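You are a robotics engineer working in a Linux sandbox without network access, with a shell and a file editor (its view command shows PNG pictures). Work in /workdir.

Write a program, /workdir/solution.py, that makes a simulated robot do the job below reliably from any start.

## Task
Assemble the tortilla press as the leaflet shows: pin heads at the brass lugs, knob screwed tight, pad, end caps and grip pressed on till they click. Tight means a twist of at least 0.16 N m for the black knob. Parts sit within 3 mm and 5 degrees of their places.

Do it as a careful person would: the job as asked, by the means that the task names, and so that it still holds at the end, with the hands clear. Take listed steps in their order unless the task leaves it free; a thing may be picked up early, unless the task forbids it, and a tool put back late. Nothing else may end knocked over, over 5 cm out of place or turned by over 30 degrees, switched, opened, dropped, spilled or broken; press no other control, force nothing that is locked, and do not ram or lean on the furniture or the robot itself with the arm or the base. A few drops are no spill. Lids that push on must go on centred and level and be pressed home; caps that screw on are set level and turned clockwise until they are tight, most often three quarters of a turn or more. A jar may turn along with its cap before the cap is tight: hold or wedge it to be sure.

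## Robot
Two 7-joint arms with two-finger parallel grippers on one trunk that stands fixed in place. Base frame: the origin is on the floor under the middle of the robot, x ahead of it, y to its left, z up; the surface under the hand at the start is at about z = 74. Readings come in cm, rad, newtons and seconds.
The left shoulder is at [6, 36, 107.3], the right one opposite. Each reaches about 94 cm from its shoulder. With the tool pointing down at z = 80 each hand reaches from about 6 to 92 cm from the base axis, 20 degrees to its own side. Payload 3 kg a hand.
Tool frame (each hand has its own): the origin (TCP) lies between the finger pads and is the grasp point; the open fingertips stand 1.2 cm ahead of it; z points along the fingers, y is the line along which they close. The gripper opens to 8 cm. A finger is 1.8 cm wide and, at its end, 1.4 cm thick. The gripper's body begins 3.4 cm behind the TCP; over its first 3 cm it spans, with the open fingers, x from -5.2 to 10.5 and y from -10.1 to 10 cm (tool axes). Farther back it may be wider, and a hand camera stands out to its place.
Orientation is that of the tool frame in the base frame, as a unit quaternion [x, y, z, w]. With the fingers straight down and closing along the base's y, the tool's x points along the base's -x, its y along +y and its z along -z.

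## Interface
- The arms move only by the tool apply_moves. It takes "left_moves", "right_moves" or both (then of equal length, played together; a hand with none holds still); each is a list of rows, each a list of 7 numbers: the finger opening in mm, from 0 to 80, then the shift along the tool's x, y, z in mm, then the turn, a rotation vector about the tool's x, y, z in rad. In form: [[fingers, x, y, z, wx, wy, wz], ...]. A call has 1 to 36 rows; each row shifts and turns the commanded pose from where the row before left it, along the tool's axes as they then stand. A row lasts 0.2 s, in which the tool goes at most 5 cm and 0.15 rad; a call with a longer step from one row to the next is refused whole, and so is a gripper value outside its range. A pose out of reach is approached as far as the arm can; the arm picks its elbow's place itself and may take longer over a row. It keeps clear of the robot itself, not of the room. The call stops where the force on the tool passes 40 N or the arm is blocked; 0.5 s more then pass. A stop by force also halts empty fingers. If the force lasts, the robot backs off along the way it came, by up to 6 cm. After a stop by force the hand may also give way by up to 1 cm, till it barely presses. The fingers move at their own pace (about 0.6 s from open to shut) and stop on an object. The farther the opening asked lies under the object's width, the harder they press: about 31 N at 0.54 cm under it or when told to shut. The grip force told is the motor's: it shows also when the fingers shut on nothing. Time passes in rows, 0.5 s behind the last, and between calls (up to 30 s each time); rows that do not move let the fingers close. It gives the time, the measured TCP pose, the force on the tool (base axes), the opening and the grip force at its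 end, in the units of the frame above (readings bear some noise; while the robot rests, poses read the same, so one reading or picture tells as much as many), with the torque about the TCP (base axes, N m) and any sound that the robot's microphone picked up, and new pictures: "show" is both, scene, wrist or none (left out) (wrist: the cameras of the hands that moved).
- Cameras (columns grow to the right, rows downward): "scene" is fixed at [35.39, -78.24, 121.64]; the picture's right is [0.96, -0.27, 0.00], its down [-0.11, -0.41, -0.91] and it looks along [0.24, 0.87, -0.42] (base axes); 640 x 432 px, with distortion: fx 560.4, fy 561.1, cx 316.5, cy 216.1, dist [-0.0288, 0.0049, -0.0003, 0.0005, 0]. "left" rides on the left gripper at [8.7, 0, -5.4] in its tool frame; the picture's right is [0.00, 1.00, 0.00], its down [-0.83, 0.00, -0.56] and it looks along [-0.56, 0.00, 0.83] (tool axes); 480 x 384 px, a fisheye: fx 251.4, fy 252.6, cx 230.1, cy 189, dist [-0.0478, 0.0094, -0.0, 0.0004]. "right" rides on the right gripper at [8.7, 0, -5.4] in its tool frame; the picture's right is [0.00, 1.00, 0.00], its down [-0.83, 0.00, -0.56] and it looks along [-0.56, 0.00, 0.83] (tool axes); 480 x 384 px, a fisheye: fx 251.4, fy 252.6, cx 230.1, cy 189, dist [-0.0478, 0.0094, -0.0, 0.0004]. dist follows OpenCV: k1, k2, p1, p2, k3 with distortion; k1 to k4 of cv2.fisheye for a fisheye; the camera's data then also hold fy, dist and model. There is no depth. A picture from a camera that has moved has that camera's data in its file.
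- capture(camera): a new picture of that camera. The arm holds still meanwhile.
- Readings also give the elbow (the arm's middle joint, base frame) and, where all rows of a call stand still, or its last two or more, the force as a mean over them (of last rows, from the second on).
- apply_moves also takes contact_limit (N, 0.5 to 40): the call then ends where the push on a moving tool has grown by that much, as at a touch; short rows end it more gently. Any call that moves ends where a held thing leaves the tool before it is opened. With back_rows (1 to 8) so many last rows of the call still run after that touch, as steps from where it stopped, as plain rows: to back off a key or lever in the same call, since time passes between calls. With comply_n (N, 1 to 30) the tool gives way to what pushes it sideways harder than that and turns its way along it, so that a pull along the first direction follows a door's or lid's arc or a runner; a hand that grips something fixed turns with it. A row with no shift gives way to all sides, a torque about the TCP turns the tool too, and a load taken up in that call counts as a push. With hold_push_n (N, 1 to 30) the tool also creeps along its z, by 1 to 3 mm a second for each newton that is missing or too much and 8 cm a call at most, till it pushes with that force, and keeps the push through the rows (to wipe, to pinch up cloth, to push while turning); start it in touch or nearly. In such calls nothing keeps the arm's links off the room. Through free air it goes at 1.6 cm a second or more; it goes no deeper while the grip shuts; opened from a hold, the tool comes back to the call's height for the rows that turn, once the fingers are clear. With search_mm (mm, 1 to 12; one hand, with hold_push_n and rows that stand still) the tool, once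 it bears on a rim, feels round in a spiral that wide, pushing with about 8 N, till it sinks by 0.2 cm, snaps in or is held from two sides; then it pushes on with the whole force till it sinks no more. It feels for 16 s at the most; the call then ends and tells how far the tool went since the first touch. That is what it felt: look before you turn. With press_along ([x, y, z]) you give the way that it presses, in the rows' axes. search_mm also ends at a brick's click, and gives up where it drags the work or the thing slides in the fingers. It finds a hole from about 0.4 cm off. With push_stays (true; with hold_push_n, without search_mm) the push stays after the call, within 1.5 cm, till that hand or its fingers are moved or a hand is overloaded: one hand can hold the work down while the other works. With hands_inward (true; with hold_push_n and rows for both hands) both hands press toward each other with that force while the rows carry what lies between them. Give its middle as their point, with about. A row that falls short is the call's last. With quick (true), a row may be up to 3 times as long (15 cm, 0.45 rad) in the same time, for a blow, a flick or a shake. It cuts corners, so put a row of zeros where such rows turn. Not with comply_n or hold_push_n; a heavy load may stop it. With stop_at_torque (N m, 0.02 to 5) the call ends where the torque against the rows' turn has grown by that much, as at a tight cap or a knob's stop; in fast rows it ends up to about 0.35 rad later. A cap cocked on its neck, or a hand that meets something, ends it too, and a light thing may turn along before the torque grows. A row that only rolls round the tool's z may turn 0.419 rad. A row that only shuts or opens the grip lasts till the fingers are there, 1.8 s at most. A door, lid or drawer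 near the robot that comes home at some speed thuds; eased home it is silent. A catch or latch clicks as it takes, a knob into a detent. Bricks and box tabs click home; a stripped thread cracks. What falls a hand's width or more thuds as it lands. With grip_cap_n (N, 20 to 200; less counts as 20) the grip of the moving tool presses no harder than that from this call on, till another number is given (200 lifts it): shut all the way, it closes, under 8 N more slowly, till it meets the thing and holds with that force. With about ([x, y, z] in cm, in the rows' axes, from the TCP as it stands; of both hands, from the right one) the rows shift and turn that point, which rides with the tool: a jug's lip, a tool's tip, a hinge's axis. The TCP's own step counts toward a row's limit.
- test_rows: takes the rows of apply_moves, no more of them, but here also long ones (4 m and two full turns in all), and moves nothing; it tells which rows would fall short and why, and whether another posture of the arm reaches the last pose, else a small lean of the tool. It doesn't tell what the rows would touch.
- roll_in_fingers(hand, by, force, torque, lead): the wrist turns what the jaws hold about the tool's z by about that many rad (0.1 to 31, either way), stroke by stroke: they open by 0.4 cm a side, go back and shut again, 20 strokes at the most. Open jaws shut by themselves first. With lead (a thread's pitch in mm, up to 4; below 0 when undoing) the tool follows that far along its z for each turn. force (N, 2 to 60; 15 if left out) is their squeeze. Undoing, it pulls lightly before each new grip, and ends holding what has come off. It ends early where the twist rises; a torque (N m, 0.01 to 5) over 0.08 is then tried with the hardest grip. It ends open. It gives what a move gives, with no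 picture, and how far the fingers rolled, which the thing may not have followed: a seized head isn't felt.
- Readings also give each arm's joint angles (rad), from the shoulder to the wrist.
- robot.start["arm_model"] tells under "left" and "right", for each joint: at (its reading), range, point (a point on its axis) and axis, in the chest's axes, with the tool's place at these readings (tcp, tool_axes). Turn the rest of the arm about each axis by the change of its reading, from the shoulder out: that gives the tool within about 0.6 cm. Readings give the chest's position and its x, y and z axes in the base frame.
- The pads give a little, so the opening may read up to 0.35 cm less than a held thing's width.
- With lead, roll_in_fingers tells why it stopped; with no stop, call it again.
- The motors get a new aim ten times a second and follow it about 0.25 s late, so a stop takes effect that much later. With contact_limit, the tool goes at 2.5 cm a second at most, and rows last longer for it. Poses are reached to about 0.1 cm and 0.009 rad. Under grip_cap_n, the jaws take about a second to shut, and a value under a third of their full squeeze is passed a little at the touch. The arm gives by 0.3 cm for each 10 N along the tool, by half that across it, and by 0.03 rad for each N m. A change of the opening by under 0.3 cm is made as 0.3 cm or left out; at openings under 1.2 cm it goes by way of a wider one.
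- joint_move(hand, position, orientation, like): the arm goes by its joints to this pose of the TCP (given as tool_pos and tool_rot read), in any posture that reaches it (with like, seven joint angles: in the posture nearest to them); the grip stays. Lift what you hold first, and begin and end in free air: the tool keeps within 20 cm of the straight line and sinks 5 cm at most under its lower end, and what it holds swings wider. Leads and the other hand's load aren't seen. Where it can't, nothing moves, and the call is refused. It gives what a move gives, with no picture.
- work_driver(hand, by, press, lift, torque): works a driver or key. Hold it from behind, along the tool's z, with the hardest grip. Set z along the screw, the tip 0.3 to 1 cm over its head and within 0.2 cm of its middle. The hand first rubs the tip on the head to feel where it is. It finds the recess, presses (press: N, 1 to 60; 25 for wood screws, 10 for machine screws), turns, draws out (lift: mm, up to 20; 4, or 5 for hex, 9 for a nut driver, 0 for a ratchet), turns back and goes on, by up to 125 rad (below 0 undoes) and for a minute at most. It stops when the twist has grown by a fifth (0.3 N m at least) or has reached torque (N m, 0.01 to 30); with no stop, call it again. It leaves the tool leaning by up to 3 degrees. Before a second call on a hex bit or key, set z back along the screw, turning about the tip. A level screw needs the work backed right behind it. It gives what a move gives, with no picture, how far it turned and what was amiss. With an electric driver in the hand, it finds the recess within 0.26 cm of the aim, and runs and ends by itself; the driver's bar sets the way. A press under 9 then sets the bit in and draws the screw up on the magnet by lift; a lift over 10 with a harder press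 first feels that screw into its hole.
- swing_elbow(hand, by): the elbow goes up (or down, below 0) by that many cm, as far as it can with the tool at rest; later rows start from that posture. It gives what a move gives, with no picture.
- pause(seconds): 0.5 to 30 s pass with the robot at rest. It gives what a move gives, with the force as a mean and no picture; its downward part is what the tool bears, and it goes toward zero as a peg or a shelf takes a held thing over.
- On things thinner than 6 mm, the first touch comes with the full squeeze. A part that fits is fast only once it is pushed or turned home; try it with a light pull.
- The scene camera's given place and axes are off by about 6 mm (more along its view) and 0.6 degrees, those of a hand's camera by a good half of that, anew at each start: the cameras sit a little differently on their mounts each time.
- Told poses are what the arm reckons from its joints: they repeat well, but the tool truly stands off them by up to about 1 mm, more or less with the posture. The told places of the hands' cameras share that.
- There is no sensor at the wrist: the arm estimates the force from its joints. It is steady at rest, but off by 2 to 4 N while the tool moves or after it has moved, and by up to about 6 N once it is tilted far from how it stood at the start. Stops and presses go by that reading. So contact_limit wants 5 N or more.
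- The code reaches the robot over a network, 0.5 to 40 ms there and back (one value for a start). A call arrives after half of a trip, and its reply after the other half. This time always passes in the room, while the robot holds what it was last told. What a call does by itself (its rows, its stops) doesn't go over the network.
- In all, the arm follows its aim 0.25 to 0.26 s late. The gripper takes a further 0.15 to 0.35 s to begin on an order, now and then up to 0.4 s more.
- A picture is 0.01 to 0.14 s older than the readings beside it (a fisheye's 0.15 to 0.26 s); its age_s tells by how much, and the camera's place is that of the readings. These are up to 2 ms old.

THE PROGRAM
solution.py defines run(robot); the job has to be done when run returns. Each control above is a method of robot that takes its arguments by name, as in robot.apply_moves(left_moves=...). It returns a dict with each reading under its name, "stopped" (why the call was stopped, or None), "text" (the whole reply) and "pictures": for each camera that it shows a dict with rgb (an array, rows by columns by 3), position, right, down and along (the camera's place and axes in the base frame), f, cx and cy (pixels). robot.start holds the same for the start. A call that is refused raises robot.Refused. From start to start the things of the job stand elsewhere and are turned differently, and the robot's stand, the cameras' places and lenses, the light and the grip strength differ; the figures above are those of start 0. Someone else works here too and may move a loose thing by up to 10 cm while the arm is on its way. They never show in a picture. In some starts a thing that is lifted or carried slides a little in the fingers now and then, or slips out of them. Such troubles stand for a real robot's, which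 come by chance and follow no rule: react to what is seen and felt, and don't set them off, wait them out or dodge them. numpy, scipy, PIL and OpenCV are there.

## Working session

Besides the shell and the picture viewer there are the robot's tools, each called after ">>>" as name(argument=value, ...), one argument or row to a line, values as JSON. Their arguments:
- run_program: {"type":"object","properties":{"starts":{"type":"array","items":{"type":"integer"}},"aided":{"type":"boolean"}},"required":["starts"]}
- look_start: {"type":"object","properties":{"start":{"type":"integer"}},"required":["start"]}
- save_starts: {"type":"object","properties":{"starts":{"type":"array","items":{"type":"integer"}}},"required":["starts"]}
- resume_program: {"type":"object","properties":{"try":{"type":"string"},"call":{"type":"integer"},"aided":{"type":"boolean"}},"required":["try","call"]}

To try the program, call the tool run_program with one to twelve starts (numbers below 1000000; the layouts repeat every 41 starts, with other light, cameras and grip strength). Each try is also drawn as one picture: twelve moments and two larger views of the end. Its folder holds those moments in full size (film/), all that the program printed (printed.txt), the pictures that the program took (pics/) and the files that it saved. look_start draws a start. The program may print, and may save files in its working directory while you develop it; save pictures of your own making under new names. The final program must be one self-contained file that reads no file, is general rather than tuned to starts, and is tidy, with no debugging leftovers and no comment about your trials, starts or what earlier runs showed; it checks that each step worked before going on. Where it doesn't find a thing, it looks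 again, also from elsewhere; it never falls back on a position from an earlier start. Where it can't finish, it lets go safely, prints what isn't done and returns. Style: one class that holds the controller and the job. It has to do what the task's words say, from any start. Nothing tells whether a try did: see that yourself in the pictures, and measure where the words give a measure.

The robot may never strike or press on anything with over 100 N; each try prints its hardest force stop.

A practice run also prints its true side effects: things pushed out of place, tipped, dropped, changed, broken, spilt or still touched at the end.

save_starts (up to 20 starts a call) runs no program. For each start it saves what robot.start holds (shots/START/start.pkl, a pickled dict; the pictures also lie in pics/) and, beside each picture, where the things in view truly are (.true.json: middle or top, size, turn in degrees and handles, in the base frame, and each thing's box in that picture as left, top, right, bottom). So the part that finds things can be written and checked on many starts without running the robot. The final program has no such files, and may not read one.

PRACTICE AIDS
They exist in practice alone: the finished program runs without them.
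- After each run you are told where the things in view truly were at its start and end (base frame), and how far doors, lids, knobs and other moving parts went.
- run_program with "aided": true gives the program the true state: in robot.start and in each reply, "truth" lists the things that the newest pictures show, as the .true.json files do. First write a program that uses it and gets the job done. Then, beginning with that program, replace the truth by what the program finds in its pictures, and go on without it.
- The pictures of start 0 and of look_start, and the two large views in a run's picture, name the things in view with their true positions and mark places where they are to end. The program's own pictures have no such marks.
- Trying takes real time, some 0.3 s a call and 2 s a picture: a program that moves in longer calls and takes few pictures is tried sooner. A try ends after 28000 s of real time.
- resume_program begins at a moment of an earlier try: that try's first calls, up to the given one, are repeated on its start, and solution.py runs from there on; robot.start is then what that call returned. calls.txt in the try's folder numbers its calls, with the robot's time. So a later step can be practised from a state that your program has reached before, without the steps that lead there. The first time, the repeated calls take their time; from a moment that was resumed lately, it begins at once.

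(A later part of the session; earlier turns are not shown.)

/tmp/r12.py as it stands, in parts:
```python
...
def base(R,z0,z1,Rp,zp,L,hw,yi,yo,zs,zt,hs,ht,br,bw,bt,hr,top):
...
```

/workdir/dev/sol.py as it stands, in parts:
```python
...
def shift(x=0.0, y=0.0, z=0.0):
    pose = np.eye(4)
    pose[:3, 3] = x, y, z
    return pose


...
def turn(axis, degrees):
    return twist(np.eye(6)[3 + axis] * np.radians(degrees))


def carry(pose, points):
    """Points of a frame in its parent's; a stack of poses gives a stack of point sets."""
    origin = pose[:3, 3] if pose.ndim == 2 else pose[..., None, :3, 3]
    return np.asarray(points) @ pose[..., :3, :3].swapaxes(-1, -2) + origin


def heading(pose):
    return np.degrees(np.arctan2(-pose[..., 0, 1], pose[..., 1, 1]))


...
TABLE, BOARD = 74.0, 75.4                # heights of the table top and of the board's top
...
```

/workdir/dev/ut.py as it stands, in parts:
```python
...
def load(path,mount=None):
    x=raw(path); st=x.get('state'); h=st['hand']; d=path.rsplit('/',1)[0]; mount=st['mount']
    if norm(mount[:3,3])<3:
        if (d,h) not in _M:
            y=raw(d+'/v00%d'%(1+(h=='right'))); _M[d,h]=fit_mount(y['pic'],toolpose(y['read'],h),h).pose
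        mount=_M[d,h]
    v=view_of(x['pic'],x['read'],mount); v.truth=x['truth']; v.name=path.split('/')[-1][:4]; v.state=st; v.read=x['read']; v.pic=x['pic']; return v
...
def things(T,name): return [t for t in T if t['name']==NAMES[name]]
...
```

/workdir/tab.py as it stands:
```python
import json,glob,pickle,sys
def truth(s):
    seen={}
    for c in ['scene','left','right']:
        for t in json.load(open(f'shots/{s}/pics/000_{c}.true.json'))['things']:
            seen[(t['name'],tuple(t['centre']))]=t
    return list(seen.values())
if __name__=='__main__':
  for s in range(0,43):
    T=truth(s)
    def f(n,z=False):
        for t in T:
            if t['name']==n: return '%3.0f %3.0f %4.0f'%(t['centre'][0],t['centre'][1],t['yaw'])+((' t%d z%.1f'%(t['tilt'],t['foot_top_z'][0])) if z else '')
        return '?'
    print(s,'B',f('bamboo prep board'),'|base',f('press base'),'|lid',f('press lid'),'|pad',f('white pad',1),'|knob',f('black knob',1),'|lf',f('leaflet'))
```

>>> run_program(
  starts=[410,411,412,413,414,415,416,417,418,420,422,423],
)

```text
start 410: the program ran to its end; ended at 1364 s after 651 calls; force stops 0; side effects: none; picture: runs/040_start410/film.png
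truly, at the start (base frame, cm): press base middle [70.8, 3.6, 79.3], turned 93.0 degrees; press lid middle [69.6, 34.0, 76.9], turned 127.0 degrees; press lever middle [66.6, -30.1, 76.2], turned -89.0 degrees; steel pin middle [53.3, -16.1, 77.0], turned -179.0 degrees; steel pin middle [59.8, -16.0, 77.0], turned -179.0 degrees; white pad middle [50.3, 15.8, 76.3], turned -135.0 degrees; black knob middle [48.4, 29.5, 76.8], turned -171.0 degrees; wooden grip middle [73.2, -23.0, 76.7], turned -89.0 degrees; black end cap middle [68.8, -9.7, 76.2], turned 90.0 degrees; black end cap middle [74.9, -15.1, 76.2], turned 90.0 degrees; bamboo prep board middle [65.5, 5.4, 75.5], turned -89.0 degrees
truly, at the end (base frame, cm): press base middle [61.5, 10.2, 79.3], turned 138.0 degrees; press lid middle [62.5, 11.4, 79.3], turned 138.0 degrees; press lever middle [61.5, 10.1, 82.0], turned 138.0 degrees; steel pin middle [68.6, 17.9, 79.1], turned -132.0 degrees; steel pin middle [54.6, 2.3, 81.9], turned 48.0 degrees; white pad middle [61.9, 10.6, 80.2], turned 138.0 degrees; black knob middle [59.0, 15.2, 80.0], turned -147.0 degrees; wooden grip middle [69.3, 18.8, 81.9], turned 138.0 degrees; black end cap middle [70.8, 15.9, 79.1], turned 48.0 degrees; black end cap middle [56.8, 0.3, 81.9], turned 48.0 degrees
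The press is assembled.

start 411: the program ran to its end; ended at 1900 s after 929 calls; force stops 0; side effects: none; picture: runs/040_start411/film.png
truly, at the start (base frame, cm): press base middle [73.7, 5.5, 79.3], turned 78.0 degrees; press lid middle [73.9, 33.4, 76.9], turned -83.0 degrees; press lever middle [65.8, -28.1, 76.2], turned -92.0 degrees; steel pin middle [53.3, -13.3, 77.0], turned 178.0 degrees; steel pin middle [59.8, -13.6, 77.0], turned 178.0 degrees; white pad middle [57.3, 28.0, 76.3], turned 129.0 degrees; black knob middle [45.6, 44.7, 75.6], turned 77.0 degrees; wooden grip middle [72.8, -21.4, 76.7], turned -92.0 degrees; black end cap middle [69.1, -7.9, 76.2], turned 86.0 degrees; black end cap middle [74.9, -13.6, 76.2], turned 86.0 degrees; bamboo prep board middle [66.7, 7.4, 75.5], turned -92.0 degrees
truly, at the end (base frame, cm): press base middle [52.6, 6.4, 79.3], turned -13.0 degrees; press lid middle [52.3, 5.0, 79.3], turned -13.0 degrees; press lever middle [52.6, 6.4, 82.0], turned -13.0 degrees; steel pin middle [54.9, 16.6, 81.9], turned -103.0 degrees; white pad middle [52.5, 5.9, 80.2], turned 167.0 degrees; black knob middle [57.2, 3.3, 80.0], turned 5.0 degrees; wooden grip middle [50.0, -5.0, 81.9], turned -13.0 degrees; black end cap middle [47.2, -3.0, 79.1], turned -104.0 degrees; black end cap middle [52.0, 17.3, 81.9], turned 79.0 degrees
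The press is assembled.

start 412: the program ran to its end; ended at 1714 s after 834 calls; force stops 0; side effects: none; picture: runs/040_start412/film.png
truly, at the start (base frame, cm): press base middle [59.4, 6.6, 79.3], turned -1.0 degrees; press lid middle [75.3, 40.7, 76.9], turned -26.0 degrees; press lever middle [71.3, -25.9, 76.2], turned -90.0 degrees; steel pin middle [58.2, -11.8, 77.0], turned -180.0 degrees; steel pin middle [64.7, -11.7, 77.0], turned -180.0 degrees; white pad middle [53.6, 23.3, 76.3], turned -17.0 degrees; black knob middle [57.3, 36.4, 76.8], turned -71.0 degrees; wooden grip middle [78.0, -18.9, 76.7], turned -90.0 degrees; black end cap middle [73.7, -5.5, 76.2], turned 92.0 degrees; black end cap middle [79.7, -11.0, 76.2], turned 92.0 degrees; bamboo prep board middle [70.6, 9.5, 75.5], turned -90.0 degrees
truly, at the end (base frame, cm): press base middle [59.3, 7.0, 79.3], turned -2.0 degrees; press lid middle [59.2, 5.4, 79.3], turned -2.0 degrees; press lever middle [59.3, 7.0, 82.0], turned -2.0 degrees; steel pin middle [58.8, -3.4, 79.1], turned -92.0 degrees; steel pin middle [59.6, 17.5, 81.9], turned -92.0 degrees; white pad middle [59.3, 6.4, 80.2], turned 177.0 degrees; black knob middle [64.4, 4.7, 80.0], turned -137.0 degrees; wooden grip middle [58.9, -4.6, 81.9], turned -2.0 degrees; black end cap middle [56.6, 17.6, 81.9], turned -92.0 degrees; black end cap middle [55.8, -3.3, 79.1], turned -92.0 degrees
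The press is assembled.

start 413: the program ran to its end; ended at 1074 s after 497 calls; force stops 0; side effects: none; picture: runs/040_start413/film.png
truly, at the start (base frame, cm): press base middle [63.3, -6.3, 79.3], turned -89.0 degrees; press lid middle [64.2, 13.8, 76.9], turned -93.0 degrees; press lever middle [62.4, -41.8, 76.2], turned -89.0 degrees; steel pin middle [49.1, -27.8, 77.0], turned -179.0 degrees; steel pin middle [55.6, -27.7, 77.0], turned -179.0 degrees; white pad middle [47.2, 1.6, 76.3], turned -39.0 degrees; black knob middle [46.9, 21.2, 76.8], turned 94.0 degrees; wooden grip middle [69.1, -34.7, 76.7], turned -89.0 degrees; black end cap middle [64.6, -21.4, 76.2], turned 90.0 degrees; black end cap middle [70.7, -26.8, 76.2], turned 90.0 degrees; bamboo prep board middle [61.3, -6.3, 75.5], turned -89.0 degrees
truly, at the end (base frame, cm): press base middle [59.2, -10.3, 79.3], turned -78.0 degrees; press lid middle [57.7, -10.6, 79.3], turned -78.0 degrees; press lever middle [59.3, -10.3, 82.0], turned -78.0 degrees; steel pin middle [69.5, -8.1, 81.9], turned -168.0 degrees; steel pin middle [49.0, -12.3, 79.1], turned -168.0 degrees; white pad middle [58.7, -10.4, 80.2], turned -79.0 degrees; black knob middle [58.2, -15.8, 80.0], turned 178.0 degrees; wooden grip middle [47.8, -12.7, 81.9], turned -78.0 degrees; black end cap middle [48.4, -9.4, 79.1], turned -168.0 degrees; black end cap middle [68.8, -5.2, 81.9], turned -169.0 degrees
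The press is assembled.

start 414: the program ran to its end; ended at 1592 s after 751 calls; force stops 0; side effects: none; picture: runs/040_start414/film.png
truly, at the start (base frame, cm): press base middle [67.9, 6.9, 79.3], turned -91.0 degrees; press lid middle [73.5, 32.8, 76.9], turned 129.0 degrees; press lever middle [65.5, -28.5, 76.2], turned -91.0 degrees; steel pin middle [52.8, -13.9, 77.0], turned 179.0 degrees; steel pin middle [59.3, -14.1, 77.0], turned 179.0 degrees; white pad middle [52.5, 19.8, 76.3], turned -5.0 degrees; black knob middle [57.6, 52.6, 75.5], turned 1.0 degrees; wooden grip middle [72.4, -21.7, 76.7], turned -91.0 degrees; black end cap middle [68.5, -8.2, 76.2], turned 88.0 degrees; black end cap middle [74.3, -13.8, 76.2], turned 88.0 degrees; bamboo prep board middle [65.9, 7.0, 75.5], turned -91.0 degrees
truly, at the end (base frame, cm): press base middle [60.3, 4.5, 79.3], turned -108.0 degrees; press lid middle [58.8, 4.9, 79.3], turned -108.0 degrees; press lever middle [60.3, 4.5, 82.0], turned -108.0 degrees; steel pin middle [50.4, 7.8, 79.1], turned 162.0 degrees; steel pin middle [70.3, 1.3, 81.9], turned 162.0 degrees; white pad middle [59.7, 4.6, 80.2], turned 72.0 degrees; black knob middle [56.6, 0.2, 80.0], turned -103.0 degrees; wooden grip middle [49.2, 8.1, 81.9], turned -108.0 degrees; black end cap middle [51.3, 10.7, 79.1], turned 162.0 degrees; black end cap middle [71.2, 4.1, 81.9], turned 148.0 degrees
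The press is assembled.

start 415: the program ran to its end; ended at 1432 s after 697 calls; force stops 0; side effects: none; picture: runs/040_start415/film.png
truly, at the start (base frame, cm): press base middle [70.7, -2.2, 79.3], turned 111.0 degrees; press lid middle [72.7, 22.0, 76.9], turned 95.0 degrees; press lever middle [66.7, -40.1, 76.2], turned -90.0 degrees; steel pin middle [53.6, -25.9, 77.0], turned -180.0 degrees; steel pin middle [60.1, -25.8, 77.0], turned -180.0 degrees; white pad middle [46.0, 9.8, 75.1], turned -178.0 degrees; black knob middle [54.0, 20.6, 76.8], turned 54.0 degrees; wooden grip middle [73.4, -33.0, 76.7], turned -90.0 degrees; black end cap middle [69.1, -19.6, 76.2], turned 89.0 degrees; black end cap middle [75.1, -25.1, 76.2], turned 89.0 degrees; bamboo prep board middle [66.1, -4.6, 75.5], turned -90.0 degrees
truly, at the end (base frame, cm): press base middle [58.3, -9.2, 79.3], turned 141.0 degrees; press lid middle [59.3, -7.9, 79.3], turned 141.0 degrees; press lever middle [58.3, -9.2, 82.0], turned 141.0 degrees; steel pin middle [64.9, -1.1, 79.1], turned 51.0 degrees; steel pin middle [51.8, -17.4, 81.9], turned 51.0 degrees; white pad middle [58.7, -8.7, 80.2], turned 142.0 degrees; black knob middle [55.5, -4.3, 80.0], turned 22.0 degrees; wooden grip middle [65.6, -0.1, 81.9], turned 141.0 degrees; black end cap middle [67.3, -3.0, 79.1], turned 51.0 degrees; black end cap middle [54.1, -19.3, 81.9], turned -128.0 degrees
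The press is assembled.

start 416: the program ran to its end; ended at 1224 s after 566 calls; force stops 0; side effects: none; picture: runs/040_start416/film.png
truly, at the start (base frame, cm): press base middle [69.9, -7.0, 79.3], turned -104.0 degrees; press lid middle [76.3, 14.6, 76.9], turned -88.0 degrees; press lever middle [65.9, -42.1, 76.2], turned -90.0 degrees; steel pin middle [52.8, -27.9, 77.0], turned -180.0 degrees; steel pin middle [59.3, -27.9, 77.0], turned -180.0 degrees; white pad middle [52.7, 1.1, 76.3], turned -167.0 degrees; black knob middle [51.4, 31.6, 76.8], turned 38.0 degrees; wooden grip middle [72.6, -35.1, 76.7], turned -90.0 degrees; black end cap middle [68.3, -21.7, 76.2], turned 89.0 degrees; black end cap middle [74.3, -27.2, 76.2], turned 89.0 degrees; bamboo prep board middle [65.3, -6.6, 75.5], turned -90.0 degrees
truly, at the end (base frame, cm): press base middle [61.8, -12.2, 79.3], turned -75.0 degrees; press lid middle [60.3, -12.6, 79.3], turned -75.0 degrees; press lever middle [61.8, -12.2, 82.0], turned -74.0 degrees; steel pin middle [71.9, -9.3, 81.9], turned -164.0 degrees; steel pin middle [51.7, -14.9, 79.1], turned -165.0 degrees; white pad middle [61.2, -12.3, 80.2], turned 106.0 degrees; black knob middle [61.1, -17.7, 80.0], turned 89.0 degrees; wooden grip middle [50.6, -15.3, 81.9], turned -74.0 degrees; black end cap middle [50.9, -12.0, 79.1], turned -165.0 degrees; black end cap middle [71.1, -6.4, 81.9], turned -166.0 degrees
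The press is assembled.

start 417: the program ran to its end; ended at 1414 s after 654 calls; force stops 0; side effects: none; picture: runs/040_start417/film.png
truly, at the start (base frame, cm): press base middle [43.4, -11.3, 79.3], turned -9.0 degrees; press lid middle [54.3, 22.1, 76.9], turned 98.0 degrees; press lever middle [51.9, -48.6, 76.2], turned -90.0 degrees; steel pin middle [38.8, -34.4, 77.0], turned -180.0 degrees; steel pin middle [45.3, -34.3, 77.0], turned -180.0 degrees; white pad middle [31.4, 9.1, 75.1], turned -167.0 degrees; black knob middle [40.0, 15.3, 76.8], turned -80.0 degrees; wooden grip middle [58.7, -41.5, 76.7], turned -90.0 degrees; black end cap middle [54.4, -28.2, 76.2], turned 91.0 degrees; black end cap middle [60.4, -33.6, 76.2], turned 91.0 degrees; bamboo prep board middle [51.3, -13.1, 75.5], turned -90.0 degrees
truly, at the end (base frame, cm): press base middle [43.5, -10.6, 79.3], turned -10.0 degrees; press lid middle [43.2, -12.2, 79.3], turned -10.0 degrees; press lever middle [43.5, -10.6, 82.0], turned -10.0 degrees; steel pin middle [45.2, -0.3, 81.9], turned -100.0 degrees; steel pin middle [41.7, -20.9, 79.1], turned -100.0 degrees; white pad middle [43.4, -11.2, 80.2], turned 170.0 degrees; black knob middle [48.3, -13.6, 80.0], turned -100.0 degrees; wooden grip middle [41.6, -22.1, 81.9], turned -10.0 degrees; black end cap middle [38.7, -20.4, 79.1], turned -100.0 degrees; black end cap middle [42.3, 0.2, 81.9], turned -101.0 degrees; bamboo prep board middle [51.3, -13.1, 75.5], turned -90.0 degrees
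The press is assembled.

start 418: the program ran to its end; ended at 1439 s after 687 calls; force stops 0; side effects: none; picture: runs/040_start418/film.png
truly, at the start (base frame, cm): press base middle [72.6, -6.1, 79.3], turned -103.0 degrees; press lid middle [64.4, 20.7, 76.9], turned -177.0 degrees; press lever middle [67.9, -42.8, 76.2], turned -88.0 degrees; steel pin middle [54.3, -29.0, 77.0], turned -178.0 degrees; steel pin middle [60.8, -28.8, 77.0], turned -178.0 degrees; white pad middle [54.3, 1.8, 76.3], turned 32.0 degrees; black knob middle [49.4, 22.8, 76.8], turned 23.0 degrees; wooden grip middle [74.4, -35.6, 76.7], turned -88.0 degrees; black end cap middle [69.7, -22.3, 76.2], turned 91.0 degrees; black end cap middle [75.9, -27.6, 76.2], turned 91.0 degrees; bamboo prep board middle [66.1, -7.4, 75.5], turned -88.0 degrees
truly, at the end (base frame, cm): press base middle [63.5, -11.2, 79.3], turned -73.0 degrees; press lid middle [62.0, -11.6, 79.3], turned -73.0 degrees; press lever middle [63.5, -11.1, 82.0], turned -73.0 degrees; steel pin middle [53.4, -14.1, 79.1], turned -163.0 degrees; steel pin middle [73.5, -8.1, 81.9], turned -163.0 degrees; white pad middle [62.9, -11.3, 80.2], turned -73.0 degrees; black knob middle [63.0, -16.7, 80.0], turned -65.0 degrees; wooden grip middle [52.3, -14.4, 81.9], turned -73.0 degrees; black end cap middle [52.6, -11.2, 79.1], turned -164.0 degrees; black end cap middle [72.7, -5.3, 81.9], turned 20.0 degrees
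The press is assembled.

start 420: the program ran to its end; ended at 1143 s after 542 calls; force stops 0; side effects: none; picture: runs/040_start420/film.png
truly, at the start (base frame, cm): press base middle [67.5, -3.0, 79.3], turned -90.0 degrees; press lid middle [76.2, 20.1, 76.9], turned 12.0 degrees; press lever middle [66.0, -38.5, 76.2], turned -90.0 degrees; steel pin middle [52.9, -24.2, 77.0], turned -180.0 degrees; steel pin middle [59.4, -24.2, 77.0], turned -180.0 degrees; white pad middle [48.8, 6.4, 76.3], turned -46.0 degrees; black knob middle [49.4, 35.4, 76.8], turned -34.0 degrees; wooden grip middle [72.8, -31.5, 76.7], turned -90.0 degrees; black end cap middle [68.5, -18.1, 76.2], turned 89.0 degrees; black end cap middle [74.5, -23.6, 76.2], turned 89.0 degrees; bamboo prep board middle [65.5, -3.0, 75.5], turned -90.0 degrees; leaflet middle [102.4, 1.2, 87.3], turned -100.0 degrees
truly, at the end (base frame, cm): press base middle [61.1, -7.3, 79.3], turned -62.0 degrees; press lid middle [59.7, -8.0, 79.3], turned -62.0 degrees; press lever middle [61.1, -7.2, 82.0], turned -62.0 degrees; steel pin middle [51.8, -12.2, 79.1], turned -152.0 degrees; steel pin middle [70.2, -2.2, 81.9], turned -152.0 degrees; white pad middle [60.6, -7.6, 80.2], turned -61.0 degrees; black knob middle [61.7, -12.9, 80.0], turned 21.0 degrees; wooden grip middle [50.8, -12.7, 81.9], turned -62.0 degrees; black end cap middle [50.4, -9.5, 79.1], turned -152.0 degrees; black end cap middle [68.8, 0.4, 81.9], turned -152.0 degrees
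The press is assembled.

start 422: the program ran to its end; ended at 1341 s after 645 calls; force stops 0; side effects: none; picture: runs/040_start422/film.png
truly, at the start (base frame, cm): press base middle [61.0, -0.5, 79.3], turned -100.0 degrees; press lid middle [74.3, 25.1, 76.9], turned -104.0 degrees; press lever middle [66.3, -36.5, 76.2], turned -92.0 degrees; steel pin middle [53.8, -21.7, 77.0], turned 178.0 degrees; steel pin middle [60.3, -22.0, 77.0], turned 178.0 degrees; white pad middle [55.8, 14.5, 76.3], turned -92.0 degrees; black knob middle [47.6, 26.1, 75.5], turned -93.0 degrees; wooden grip middle [73.3, -29.8, 76.7], turned -92.0 degrees; black end cap middle [69.6, -16.2, 76.2], turned 88.0 degrees; black end cap middle [75.4, -21.9, 76.2], turned 88.0 degrees; bamboo prep board middle [67.2, -1.0, 75.5], turned -92.0 degrees
truly, at the end (base frame, cm): press base middle [63.4, -5.1, 79.3], turned -70.0 degrees; press lid middle [61.9, -5.6, 79.3], turned -71.0 degrees; press lever middle [63.4, -5.1, 82.0], turned -71.0 degrees; steel pin middle [53.5, -8.6, 79.1], turned -160.0 degrees; steel pin middle [73.2, -1.5, 81.9], turned -160.0 degrees; white pad middle [62.8, -5.3, 80.2], turned 109.0 degrees; black knob middle [63.1, -10.7, 80.0], turned 138.0 degrees; wooden grip middle [52.3, -8.9, 81.9], turned -71.0 degrees; black end cap middle [52.5, -5.7, 79.1], turned -161.0 degrees; black end cap middle [72.2, 1.3, 81.9], turned -162.0 degrees
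The press is assembled.

start 423: the program ran to its end; ended at 1250 s after 597 calls; force stops 0; side effects: none; picture: runs/040_start423/film.png
truly, at the start (base frame, cm): press base middle [54.9, -4.8, 79.3], turned -110.0 degrees; press lid middle [65.2, 23.6, 76.9], turned 12.0 degrees; press lever middle [61.8, -39.5, 76.2], turned -89.0 degrees; steel pin middle [48.5, -25.4, 77.0], turned -179.0 degrees; steel pin middle [55.0, -25.3, 77.0], turned -179.0 degrees; white pad middle [45.6, 11.7, 76.3], turned -163.0 degrees; black knob middle [46.0, 32.8, 76.8], turned -54.0 degrees; wooden grip middle [68.4, -32.4, 76.7], turned -89.0 degrees; black end cap middle [64.0, -19.0, 76.2], turned 91.0 degrees; black end cap middle [70.1, -24.4, 76.2], turned 91.0 degrees; bamboo prep board middle [60.8, -4.0, 75.5], turned -89.0 degrees
truly, at the end (base frame, cm): press base middle [53.0, 1.3, 79.3], turned -37.0 degrees; press lid middle [52.1, 0.1, 79.3], turned -37.0 degrees; press lever middle [53.1, 1.3, 82.0], turned -36.0 degrees; steel pin middle [46.8, -7.0, 79.1], turned -126.0 degrees; steel pin middle [59.2, 9.8, 81.9], turned -127.0 degrees; white pad middle [52.7, 0.9, 80.2], turned 144.0 degrees; black knob middle [56.0, -3.4, 80.0], turned -81.0 degrees; wooden grip middle [46.1, -8.1, 81.9], turned -36.0 degrees; black end cap middle [44.3, -5.3, 79.1], turned -126.0 degrees; black end cap middle [56.8, 11.5, 81.9], turned -127.0 degrees
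The press is assembled.
```

```bash
cd /workdir && cp solution.py solution_040_clean.py && ls runs/040_start411 runs/040_start411/film; head -5 runs/040_start411/calls.txt | cut -c1-300; cat runs/040_start411/printed.txt; grep -c . runs/040*/calls.txt
```

```text
runs/040_start411:
calls.txt
film
film.png
pics
printed.txt
solution.py

runs/040_start411/film:
00_0s.png
01_66s.png
02_99s.png
03_166s.png
04_277s.png
05_425s.png
06_597s.png
07_844s.png
08_1086s.png
09_1343s.png
10_1583s.png
11_1900s.png
1 3.7 s apply_moves
2 5.6 s joint_move
3 6.3 s apply_moves
4 7.0 s apply_moves
5 8.2 s joint_move
The press is assembled.
runs/040_start410/calls.txt:651
runs/040_start411/calls.txt:929
runs/040_start412/calls.txt:834
runs/040_start413/calls.txt:497
runs/040_start414/calls.txt:751
runs/040_start415/calls.txt:697
runs/040_start416/calls.txt:566
runs/040_start417/calls.txt:654
runs/040_start418/calls.txt:687
runs/040_start420/calls.txt:542
runs/040_start422/calls.txt:645
runs/040_start423/calls.txt:597
```

View /workdir/runs/040_start411/film.png

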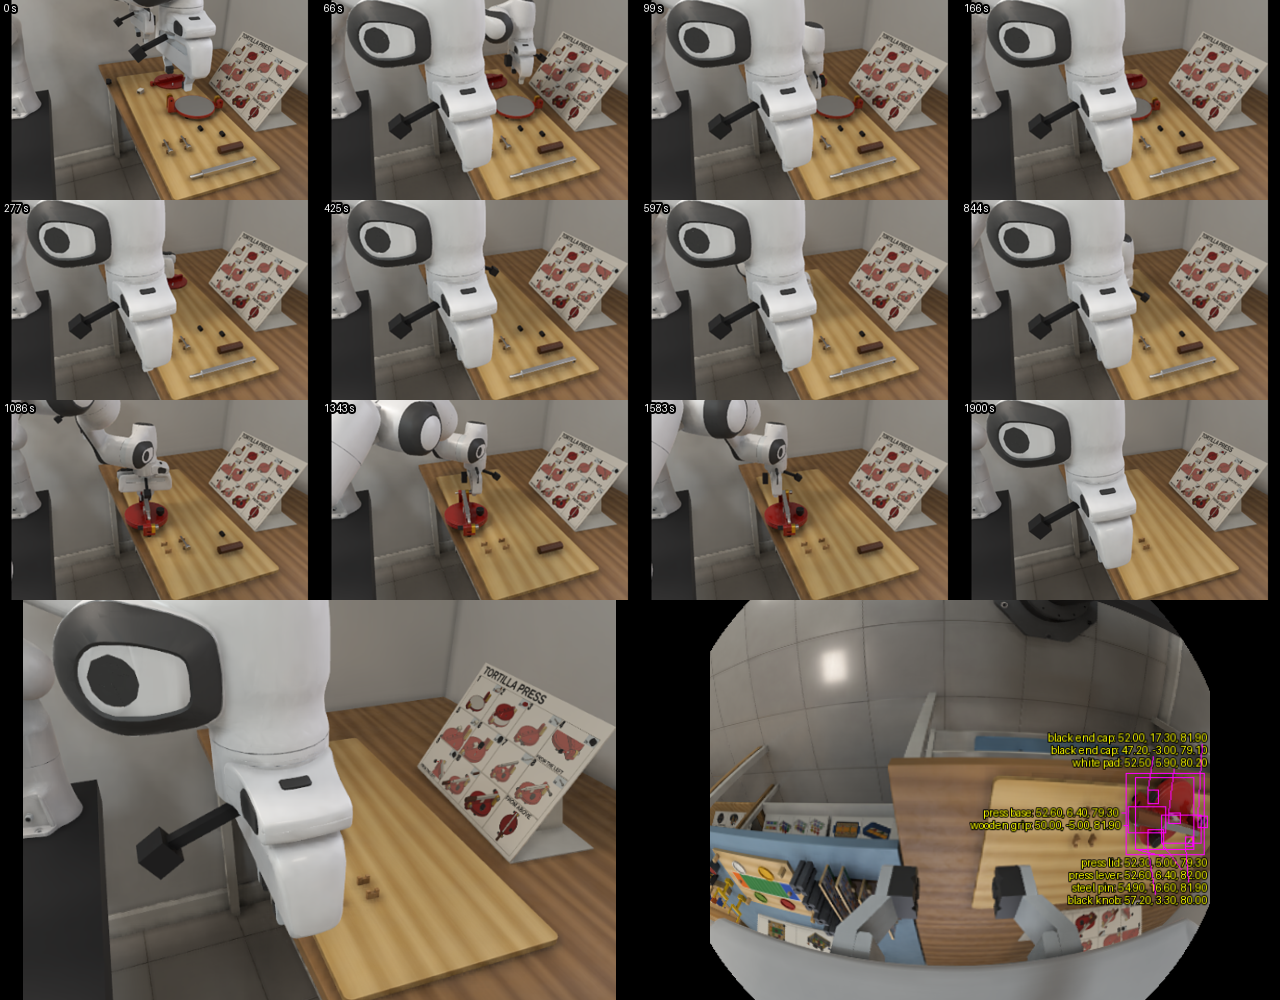

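```bash
cd /workdir && cat > dev/check.py <<'EOF'
# rows: start base(x y turn) lid lever pinS pinT pad knob grip capS capT (x y each; - - if not in view)
import sys, numpy as np
NOM={'lid':(-1.52,0),'lever':(0,0),'pinS':(-10.4,.2),'pinT':(10.4,.2),'pad':(-.5,0),'knob':(-2,-5.2),'grip':(-11.65,0),'capS':(-10.4,3.25),'capT':(10.4,3.25)}
for l in sys.stdin:
    w=l.split()
    if not w: continue
    v=np.array([float(x) if x!='-' else np.nan for x in w[1:]]); P=v[3:].reshape(-1,2)-v[:2]; N=np.array(list(NOM.values()))
    def E(a): c,s=np.cos(a),np.sin(a); return P@np.array([[c,-s],[s,c]])-N
    a=min(np.radians(v[2]+90+np.linspace(-.5,.5,21)),key=lambda a:np.nansum(E(a)**2)); e=np.hypot(*E(a).T)
    print(w[0],'worst %.2f'%np.nanmax(e),list(NOM)[np.nanargmax(e)],' '.join('%s %.2f,%.2f'%(n,*x) for n,x in zip(NOM,E(a)) if np.hypot(*x)>.13))
EOF
python3 dev/check.py <<'EOF'
410 61.5 10.2 138 62.5 11.4 61.5 10.1 68.6 17.9 54.6 2.3 61.9 10.6 59.0 15.2 69.3 18.8 70.8 15.9 56.8 0.3
411 52.6 6.4 -13 52.3 5.0 52.6 6.4 - - 54.9 16.6 52.5 5.9 57.2 3.3 50.0 -5.0 47.2 -3.0 52.0 17.3
412 59.3 7.0 -2 59.2 5.4 59.3 7.0 58.8 -3.4 59.6 17.5 59.3 6.4 64.4 4.7 58.9 -4.6 55.8 -3.3 56.6 17.6
413 59.2 -10.3 -78 57.7 -10.6 59.3 -10.3 49.0 -12.3 69.5 -8.1 58.7 -10.4 58.2 -15.8 47.8 -12.7 48.4 -9.4 68.8 -5.2
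414 60.3 4.5 -108 58.8 4.9 60.3 4.5 50.4 7.8 70.3 1.3 59.7 4.6 56.6 0.2 49.2 8.1 51.3 10.7 71.2 4.1
415 58.3 -9.2 141 59.3 -7.9 58.3 -9.2 64.9 -1.1 51.8 -17.4 58.7 -8.7 55.5 -4.3 65.6 -0.1 67.3 -3.0 54.1 -19.3
416 61.8 -12.2 -75 60.3 -12.6 61.8 -12.2 51.7 -14.9 71.9 -9.3 61.2 -12.3 61.1 -17.7 50.6 -15.3 50.9 -12.0 71.1 -6.4
417 43.5 -10.6 -10 43.2 -12.2 43.5 -10.6 41.7 -20.9 45.2 -0.3 43.4 -11.2 48.3 -13.6 41.6 -22.1 38.7 -20.4 42.3 0.2
418 63.5 -11.2 -73 62.0 -11.6 63.5 -11.1 53.4 -14.1 73.5 -8.1 62.9 -11.3 63.0 -16.7 52.3 -14.4 52.6 -11.2 72.7 -5.3
420 61.1 -7.3 -62 59.7 -8.0 61.1 -7.2 51.8 -12.2 70.2 -2.2 60.6 -7.6 61.7 -12.9 50.8 -12.7 50.4 -9.5 68.8 0.4
422 63.4 -5.1 -70 61.9 -5.6 63.4 -5.1 53.5 -8.6 73.2 -1.5 62.8 -5.3 63.1 -10.7 52.3 -8.9 52.5 -5.7 72.2 1.3
423 53.0 1.3 -37 52.1 0.1 53.1 1.3 46.8 -7.0 59.2 9.8 52.7 0.9 56.0 -3.4 46.1 -8.1 44.3 -5.3 56.8 11.5
EOF
```

```text
410 worst 0.16 capS capS -0.06,-0.15 capT 0.10,-0.12
411 worst 0.17 capT capS 0.01,-0.16 capT 0.07,-0.16
412 worst 0.17 capT pinT 0.10,-0.10 capS -0.03,-0.15 capT 0.09,-0.15
413 worst 0.20 capS pinT 0.13,-0.12 capS 0.00,-0.20 capT 0.03,-0.18
414 worst 0.24 capT pinS -0.04,-0.16 pinT 0.10,-0.12 pad -0.10,-0.09 knob -0.17,-0.04 capS -0.09,-0.17 capT 0.08,-0.23
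415 worst 0.20 capT pinS -0.05,-0.15 pad -0.14,-0.00 capS -0.08,-0.14 capT 0.10,-0.18
416 worst 0.17 capS pinS -0.05,-0.12 pinT 0.11,-0.09 knob -0.14,0.08 capS -0.06,-0.16 capT 0.11,-0.13
417 worst 0.24 capT pinS -0.06,-0.17 pinT 0.04,-0.13 knob -0.14,-0.04 capS -0.07,-0.18 capT 0.04,-0.24
418 worst 0.23 capT pinS -0.11,-0.11 capS -0.05,-0.15 capT 0.10,-0.21
420 worst 0.17 pinS pinS -0.11,-0.12 capS -0.07,-0.13
422 worst 0.22 pinS pinS -0.10,-0.19 pad -0.13,0.01 knob -0.15,0.02 grip -0.08,0.12 capS -0.08,-0.18 capT 0.03,-0.15
423 worst 0.24 capT pinS 0.04,-0.15 pinT 0.12,-0.13 capS -0.08,-0.18 capT 0.06,-0.24
```

```bash
cd /workdir && cat > dev/t_play.py <<'EOF'
# true axial place of the pins and caps in the base's frame, by stage
from ut import *
from collections import defaultdict
R=defaultdict(list)
for d in sorted(glob.glob('runs/'+sys.argv[1])):
    last={}
    for f in sorted(glob.glob(d+'/v*.pkl')):
        x=pickle.load(open(f,'rb')); T=x['truth'] or []; st=x['state']; b=things(T,'base')
        if not b or st['press'] is None: continue
        yaw=b[0]['yaw']+90; est=heading(st['press']); dy=(est-yaw+180)%360-180
        B=shift(*b[0]['centre'][:2],BOARD)@turn(Z,yaw+np.clip(dy,-.5,.5))
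        for name in ('pin','cap'):
            for t in things(T,name):
                p=carry(inv(B),t['centre'])
                if abs(abs(p[0])-10.4)<.5 and abs(p[1]-(3.2 if name=='cap' else .2))<1 and p[2]>3: last[name,'S' if p[0]<0 else 'T',len(st['fitted']),'held' if st['held'] else '']=p
    for k,p in last.items(): R[k].append(p)
for k in sorted(R):
    a=np.array(R[k])
    if len(a)>5: print(k,len(a),a.mean(0),'sd',a.std(0),'y min %.2f max %.2f'%(a[:,1].min(),a[:,1].max()))
EOF
./py dev/t_play.py '03[78]*'
```

```text
('cap', 'S', 2, 'held') 24 [-10.42   3.19   3.8 ] sd [0.07 0.07 0.05] y min 3.04 max 3.31
('cap', 'S', 3, '') 24 [-10.43   3.08   3.7 ] sd [0.06 0.05 0.  ] y min 2.90 max 3.15
('cap', 'S', 3, 'held') 24 [-10.44   3.07   3.7 ] sd [0.05 0.04 0.  ] y min 2.93 max 3.15
('cap', 'S', 4, '') 24 [-10.38   3.07   3.7 ] sd [0.06 0.04 0.  ] y min 3.00 max 3.14
('cap', 'S', 4, 'held') 24 [-10.38   3.07   3.7 ] sd [0.06 0.04 0.  ] y min 3.00 max 3.13
('cap', 'S', 5, '') 24 [-10.44   3.05   3.7 ] sd [0.05 0.06 0.  ] y min 2.93 max 3.19
('cap', 'S', 5, 'held') 23 [-10.43   3.06   3.7 ] sd [0.05 0.06 0.  ] y min 2.94 max 3.15
('cap', 'S', 6, '') 23 [-10.44   3.06   3.7 ] sd [0.06 0.05 0.  ] y min 2.97 max 3.14
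('cap', 'S', 6, 'held') 23 [-10.43   3.07   3.7 ] sd [0.06 0.04 0.  ] y min 2.98 max 3.15
('cap', 'S', 7, '') 23 [-10.43   3.06   3.7 ] sd [0.06 0.04 0.  ] y min 2.97 max 3.18
('cap', 'S', 7, 'held') 22 [-10.42   3.08   3.7 ] sd [0.06 0.04 0.  ] y min 3.00 max 3.18
('cap', 'S', 8, '') 22 [-10.43   3.06   3.7 ] sd [0.06 0.05 0.  ] y min 2.97 max 3.16
('cap', 'S', 8, 'held') 22 [-10.43   3.07   3.7 ] sd [0.06 0.05 0.  ] y min 2.97 max 3.17
('cap', 'S', 9, '') 22 [-10.44   3.09   3.7 ] sd [0.05 0.07 0.  ] y min 2.99 max 3.31
('cap', 'T', 7, 'held') 22 [10.4   3.2   6.56] sd [0.05 0.08 0.05] y min 3.04 max 3.35
('cap', 'T', 8, '') 22 [10.4  3.1  6.5] sd [0.06 0.07 0.  ] y min 2.99 max 3.26
('cap', 'T', 8, 'held') 21 [10.4  3.1  6.5] sd [0.06 0.07 0.  ] y min 2.98 max 3.24
('cap', 'T', 9, '') 22 [10.45  3.11  6.5 ] sd [0.06 0.05 0.  ] y min 2.98 max 3.23
('pin', 'S', 1, 'held') 24 [-10.38   0.11   3.77] sd [0.06 0.04 0.05] y min 0.05 max 0.19
('pin', 'S', 2, '') 24 [-10.37   0.04   3.7 ] sd [0.04 0.1  0.  ] y min -0.32 max 0.15
('pin', 'S', 2, 'held') 24 [-10.4   -0.02   3.75] sd [0.05 0.09 0.05] y min -0.26 max 0.13
('pin', 'S', 3, '') 24 [-10.39   0.06   3.7 ] sd [0.04 0.05 0.  ] y min -0.07 max 0.15
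('pin', 'S', 3, 'held') 24 [-10.39   0.05   3.7 ] sd [0.04 0.04 0.  ] y min -0.04 max 0.15
('pin', 'S', 4, '') 24 [-10.37   0.06   3.7 ] sd [0.07 0.04 0.  ] y min -0.01 max 0.14
('pin', 'S', 4, 'held') 24 [-10.37   0.07   3.7 ] sd [0.07 0.05 0.  ] y min -0.02 max 0.15
('pin', 'S', 5, '') 24 [-10.45   0.04   3.7 ] sd [0.05 0.06 0.  ] y min -0.05 max 0.19
('pin', 'S', 5, 'held') 23 [-10.44   0.04   3.7 ] sd [0.06 0.06 0.  ] y min -0.05 max 0.15
('pin', 'S', 6, '') 23 [-10.44   0.04   3.7 ] sd [0.06 0.05 0.  ] y min -0.04 max 0.13
('pin', 'S', 6, 'held') 23 [-10.45   0.05   3.7 ] sd [0.06 0.04 0.  ] y min -0.02 max 0.15
('pin', 'S', 7, '') 23 [-10.44   0.05   3.7 ] sd [0.06 0.05 0.  ] y min -0.03 max 0.17
('pin', 'S', 7, 'held') 22 [-10.44   0.07   3.7 ] sd [0.06 0.05 0.  ] y min -0.02 max 0.17
('pin', 'S', 8, '') 22 [-10.44   0.04   3.7 ] sd [0.05 0.05 0.  ] y min -0.05 max 0.15
('pin', 'S', 8, 'held') 22 [-10.44   0.05   3.7 ] sd [0.05 0.05 0.  ] y min -0.04 max 0.17
('pin', 'S', 9, '') 22 [-10.45   0.07   3.7 ] sd [0.05 0.06 0.  ] y min -0.01 max 0.22
('pin', 'T', 6, 'held') 23 [10.41  0.09  6.58] sd [0.06 0.05 0.04] y min -0.01 max 0.20
('pin', 'T', 7, '') 23 [10.41  0.11  6.5 ] sd [0.05 0.04 0.  ] y min 0.01 max 0.20
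('pin', 'T', 7, 'held') 22 [10.41 -0.01  6.52] sd [0.06 0.07 0.04] y min -0.22 max 0.10
('pin', 'T', 8, '') 22 [10.4  0.1  6.5] sd [0.04 0.06 0.  ] y min -0.02 max 0.26
('pin', 'T', 8, 'held') 22 [10.4   0.09  6.5 ] sd [0.04 0.06 0.  ] y min -0.01 max 0.23
('pin', 'T', 9, '') 22 [10.46  0.08  6.5 ] sd [0.04 0.04 0.  ] y min 0.00 max 0.15
```

```bash
cd /workdir; cat dev/x_drop.py; echo ------; cat dev/x_drop1.py; for f in runs/03[3-8]*/log.txt; do grep -B3 "slipped out" $f | grep -o "> [a-z_]* [a-z ]*" | tail -n +1 | tr '\n' ';' ; done | tr ';' '\n' | sort | uniq -c | sort -rn | head -20
```

```text
# deliberate drops on the way to the joint (practice of the recovery only)
_line_up = PressAssembly.line_up; _D = SimpleNamespace(done=set(), rng=None)
DROP = globals().get('DROP', range(9))
def _dropping(self, step):
    k = len(self.fitted)
    if k in DROP and k not in _D.done:
        _D.done.add(k)
        if _D.rng is None: _D.rng = np.random.default_rng(int(self.board[0, 3] * 1000))
        hand = self.held.hand; a = self.aim[hand]; b = self.seat_tool(step, 0)
        for f in np.arange(0, 1.01, .02):
            P = a @ twist(untwist(inv(a) @ b) * f)
            if apart(P, self.press.pose) < (_D.__dict__.setdefault(str(k), _D.rng.uniform(9, 17) if k == 0 else _D.rng.uniform(7, 15))): break
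        low = carry(self.held.hold, self.held.part.kind.shape.corners)[:, Z].max()
        P = shift(z=BOARD + 11 + low - P[Z, 3]) @ P; way = unit((b - a)[:3, 3] * [1, 1, 0])
        self.travel(hand, shift(*-way * 3) @ P)
        self.fingers[hand] = self.opening(hand) + 1.5
        log('TESTDROP', step.name, 'from', (inv(self.press.pose) @ P)[:2, 3])
        try: self.drive(hand, [shift(*way * 2) @ P], 1.3)
        except RuntimeError: pass
        self.fallen.add(step.name); self.lose_hold(); self.drive(hand, [self.aim[hand]] * 5); self.look(hand)
        for t in _S.truth or []:
            if t['name'] == _NAMES[step.name]: log('LANDED', step.name, carry(inv(self.press.pose), t['centre']), 'tilt', t['tilt'])
        raise RuntimeError('test drop')
    return _line_up(self, step)
PressAssembly.line_up = _dropping
TRIES = 8
------

DROP = range(1, 9)

# deliberate drops on the way to the joint (practice of the recovery only)
_line_up = PressAssembly.line_up; _D = SimpleNamespace(done=set(), rng=None)
DROP = globals().get('DROP', range(9))
def _dropping(self, step):
    k = len(self.fitted)
    if k in DROP and k not in _D.done:
        _D.done.add(k)
        if _D.rng is None: _D.rng = np.random.default_rng(int(self.board[0, 3] * 1000))
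        hand = self.held.hand; a = self.aim[hand]; b = self.seat_tool(step, 0)
        for f in np.arange(0, 1.01, .02):
            P = a @ twist(untwist(inv(a) @ b) * f)
            if apart(P, self.press.pose) < (_D.__dict__.setdefault(str(k), _D.rng.uniform(9, 17) if k == 0 else _D.rng.uniform(7, 15))): break
        low = carry(self.held.hold, self.held.part.kind.shape.corners)[:, Z].max()
        P = shift(z=BOARD + 11 + low - P[Z, 3]) @ P; way = unit((b - a)[:3, 3] * [1, 1, 0])
        self.travel(hand, shift(*-way * 3) @ P)
        self.fingers[hand] = self.opening(hand) + 1.5
        log('TESTDROP', step.name, 'from', (inv(self.press.pose) @ P)[:2, 3])
        try: self.drive(hand, [shift(*way * 2) @ P], 1.3)
        except RuntimeError: pass
        self.fallen.add(step.name); self.lose_hold(); self.drive(hand, [self.aim[hand]] * 5); self.look(hand)
        for t in _S.truth or []:
            if t['name'] == _NAMES[step.name]: log('LANDED', step.name, carry(inv(self.press.pose), t['centre']), 'tilt', t['tilt'])
        raise RuntimeError('test drop')
    return _line_up(self, step)
PressAssembly.line_up = _dropping
TRIES = 8
      9 > put_down 
      5 > line_up lever 
      3 > line_up grip 
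      2 > line_up lid 
      2 > line_up knob 
```

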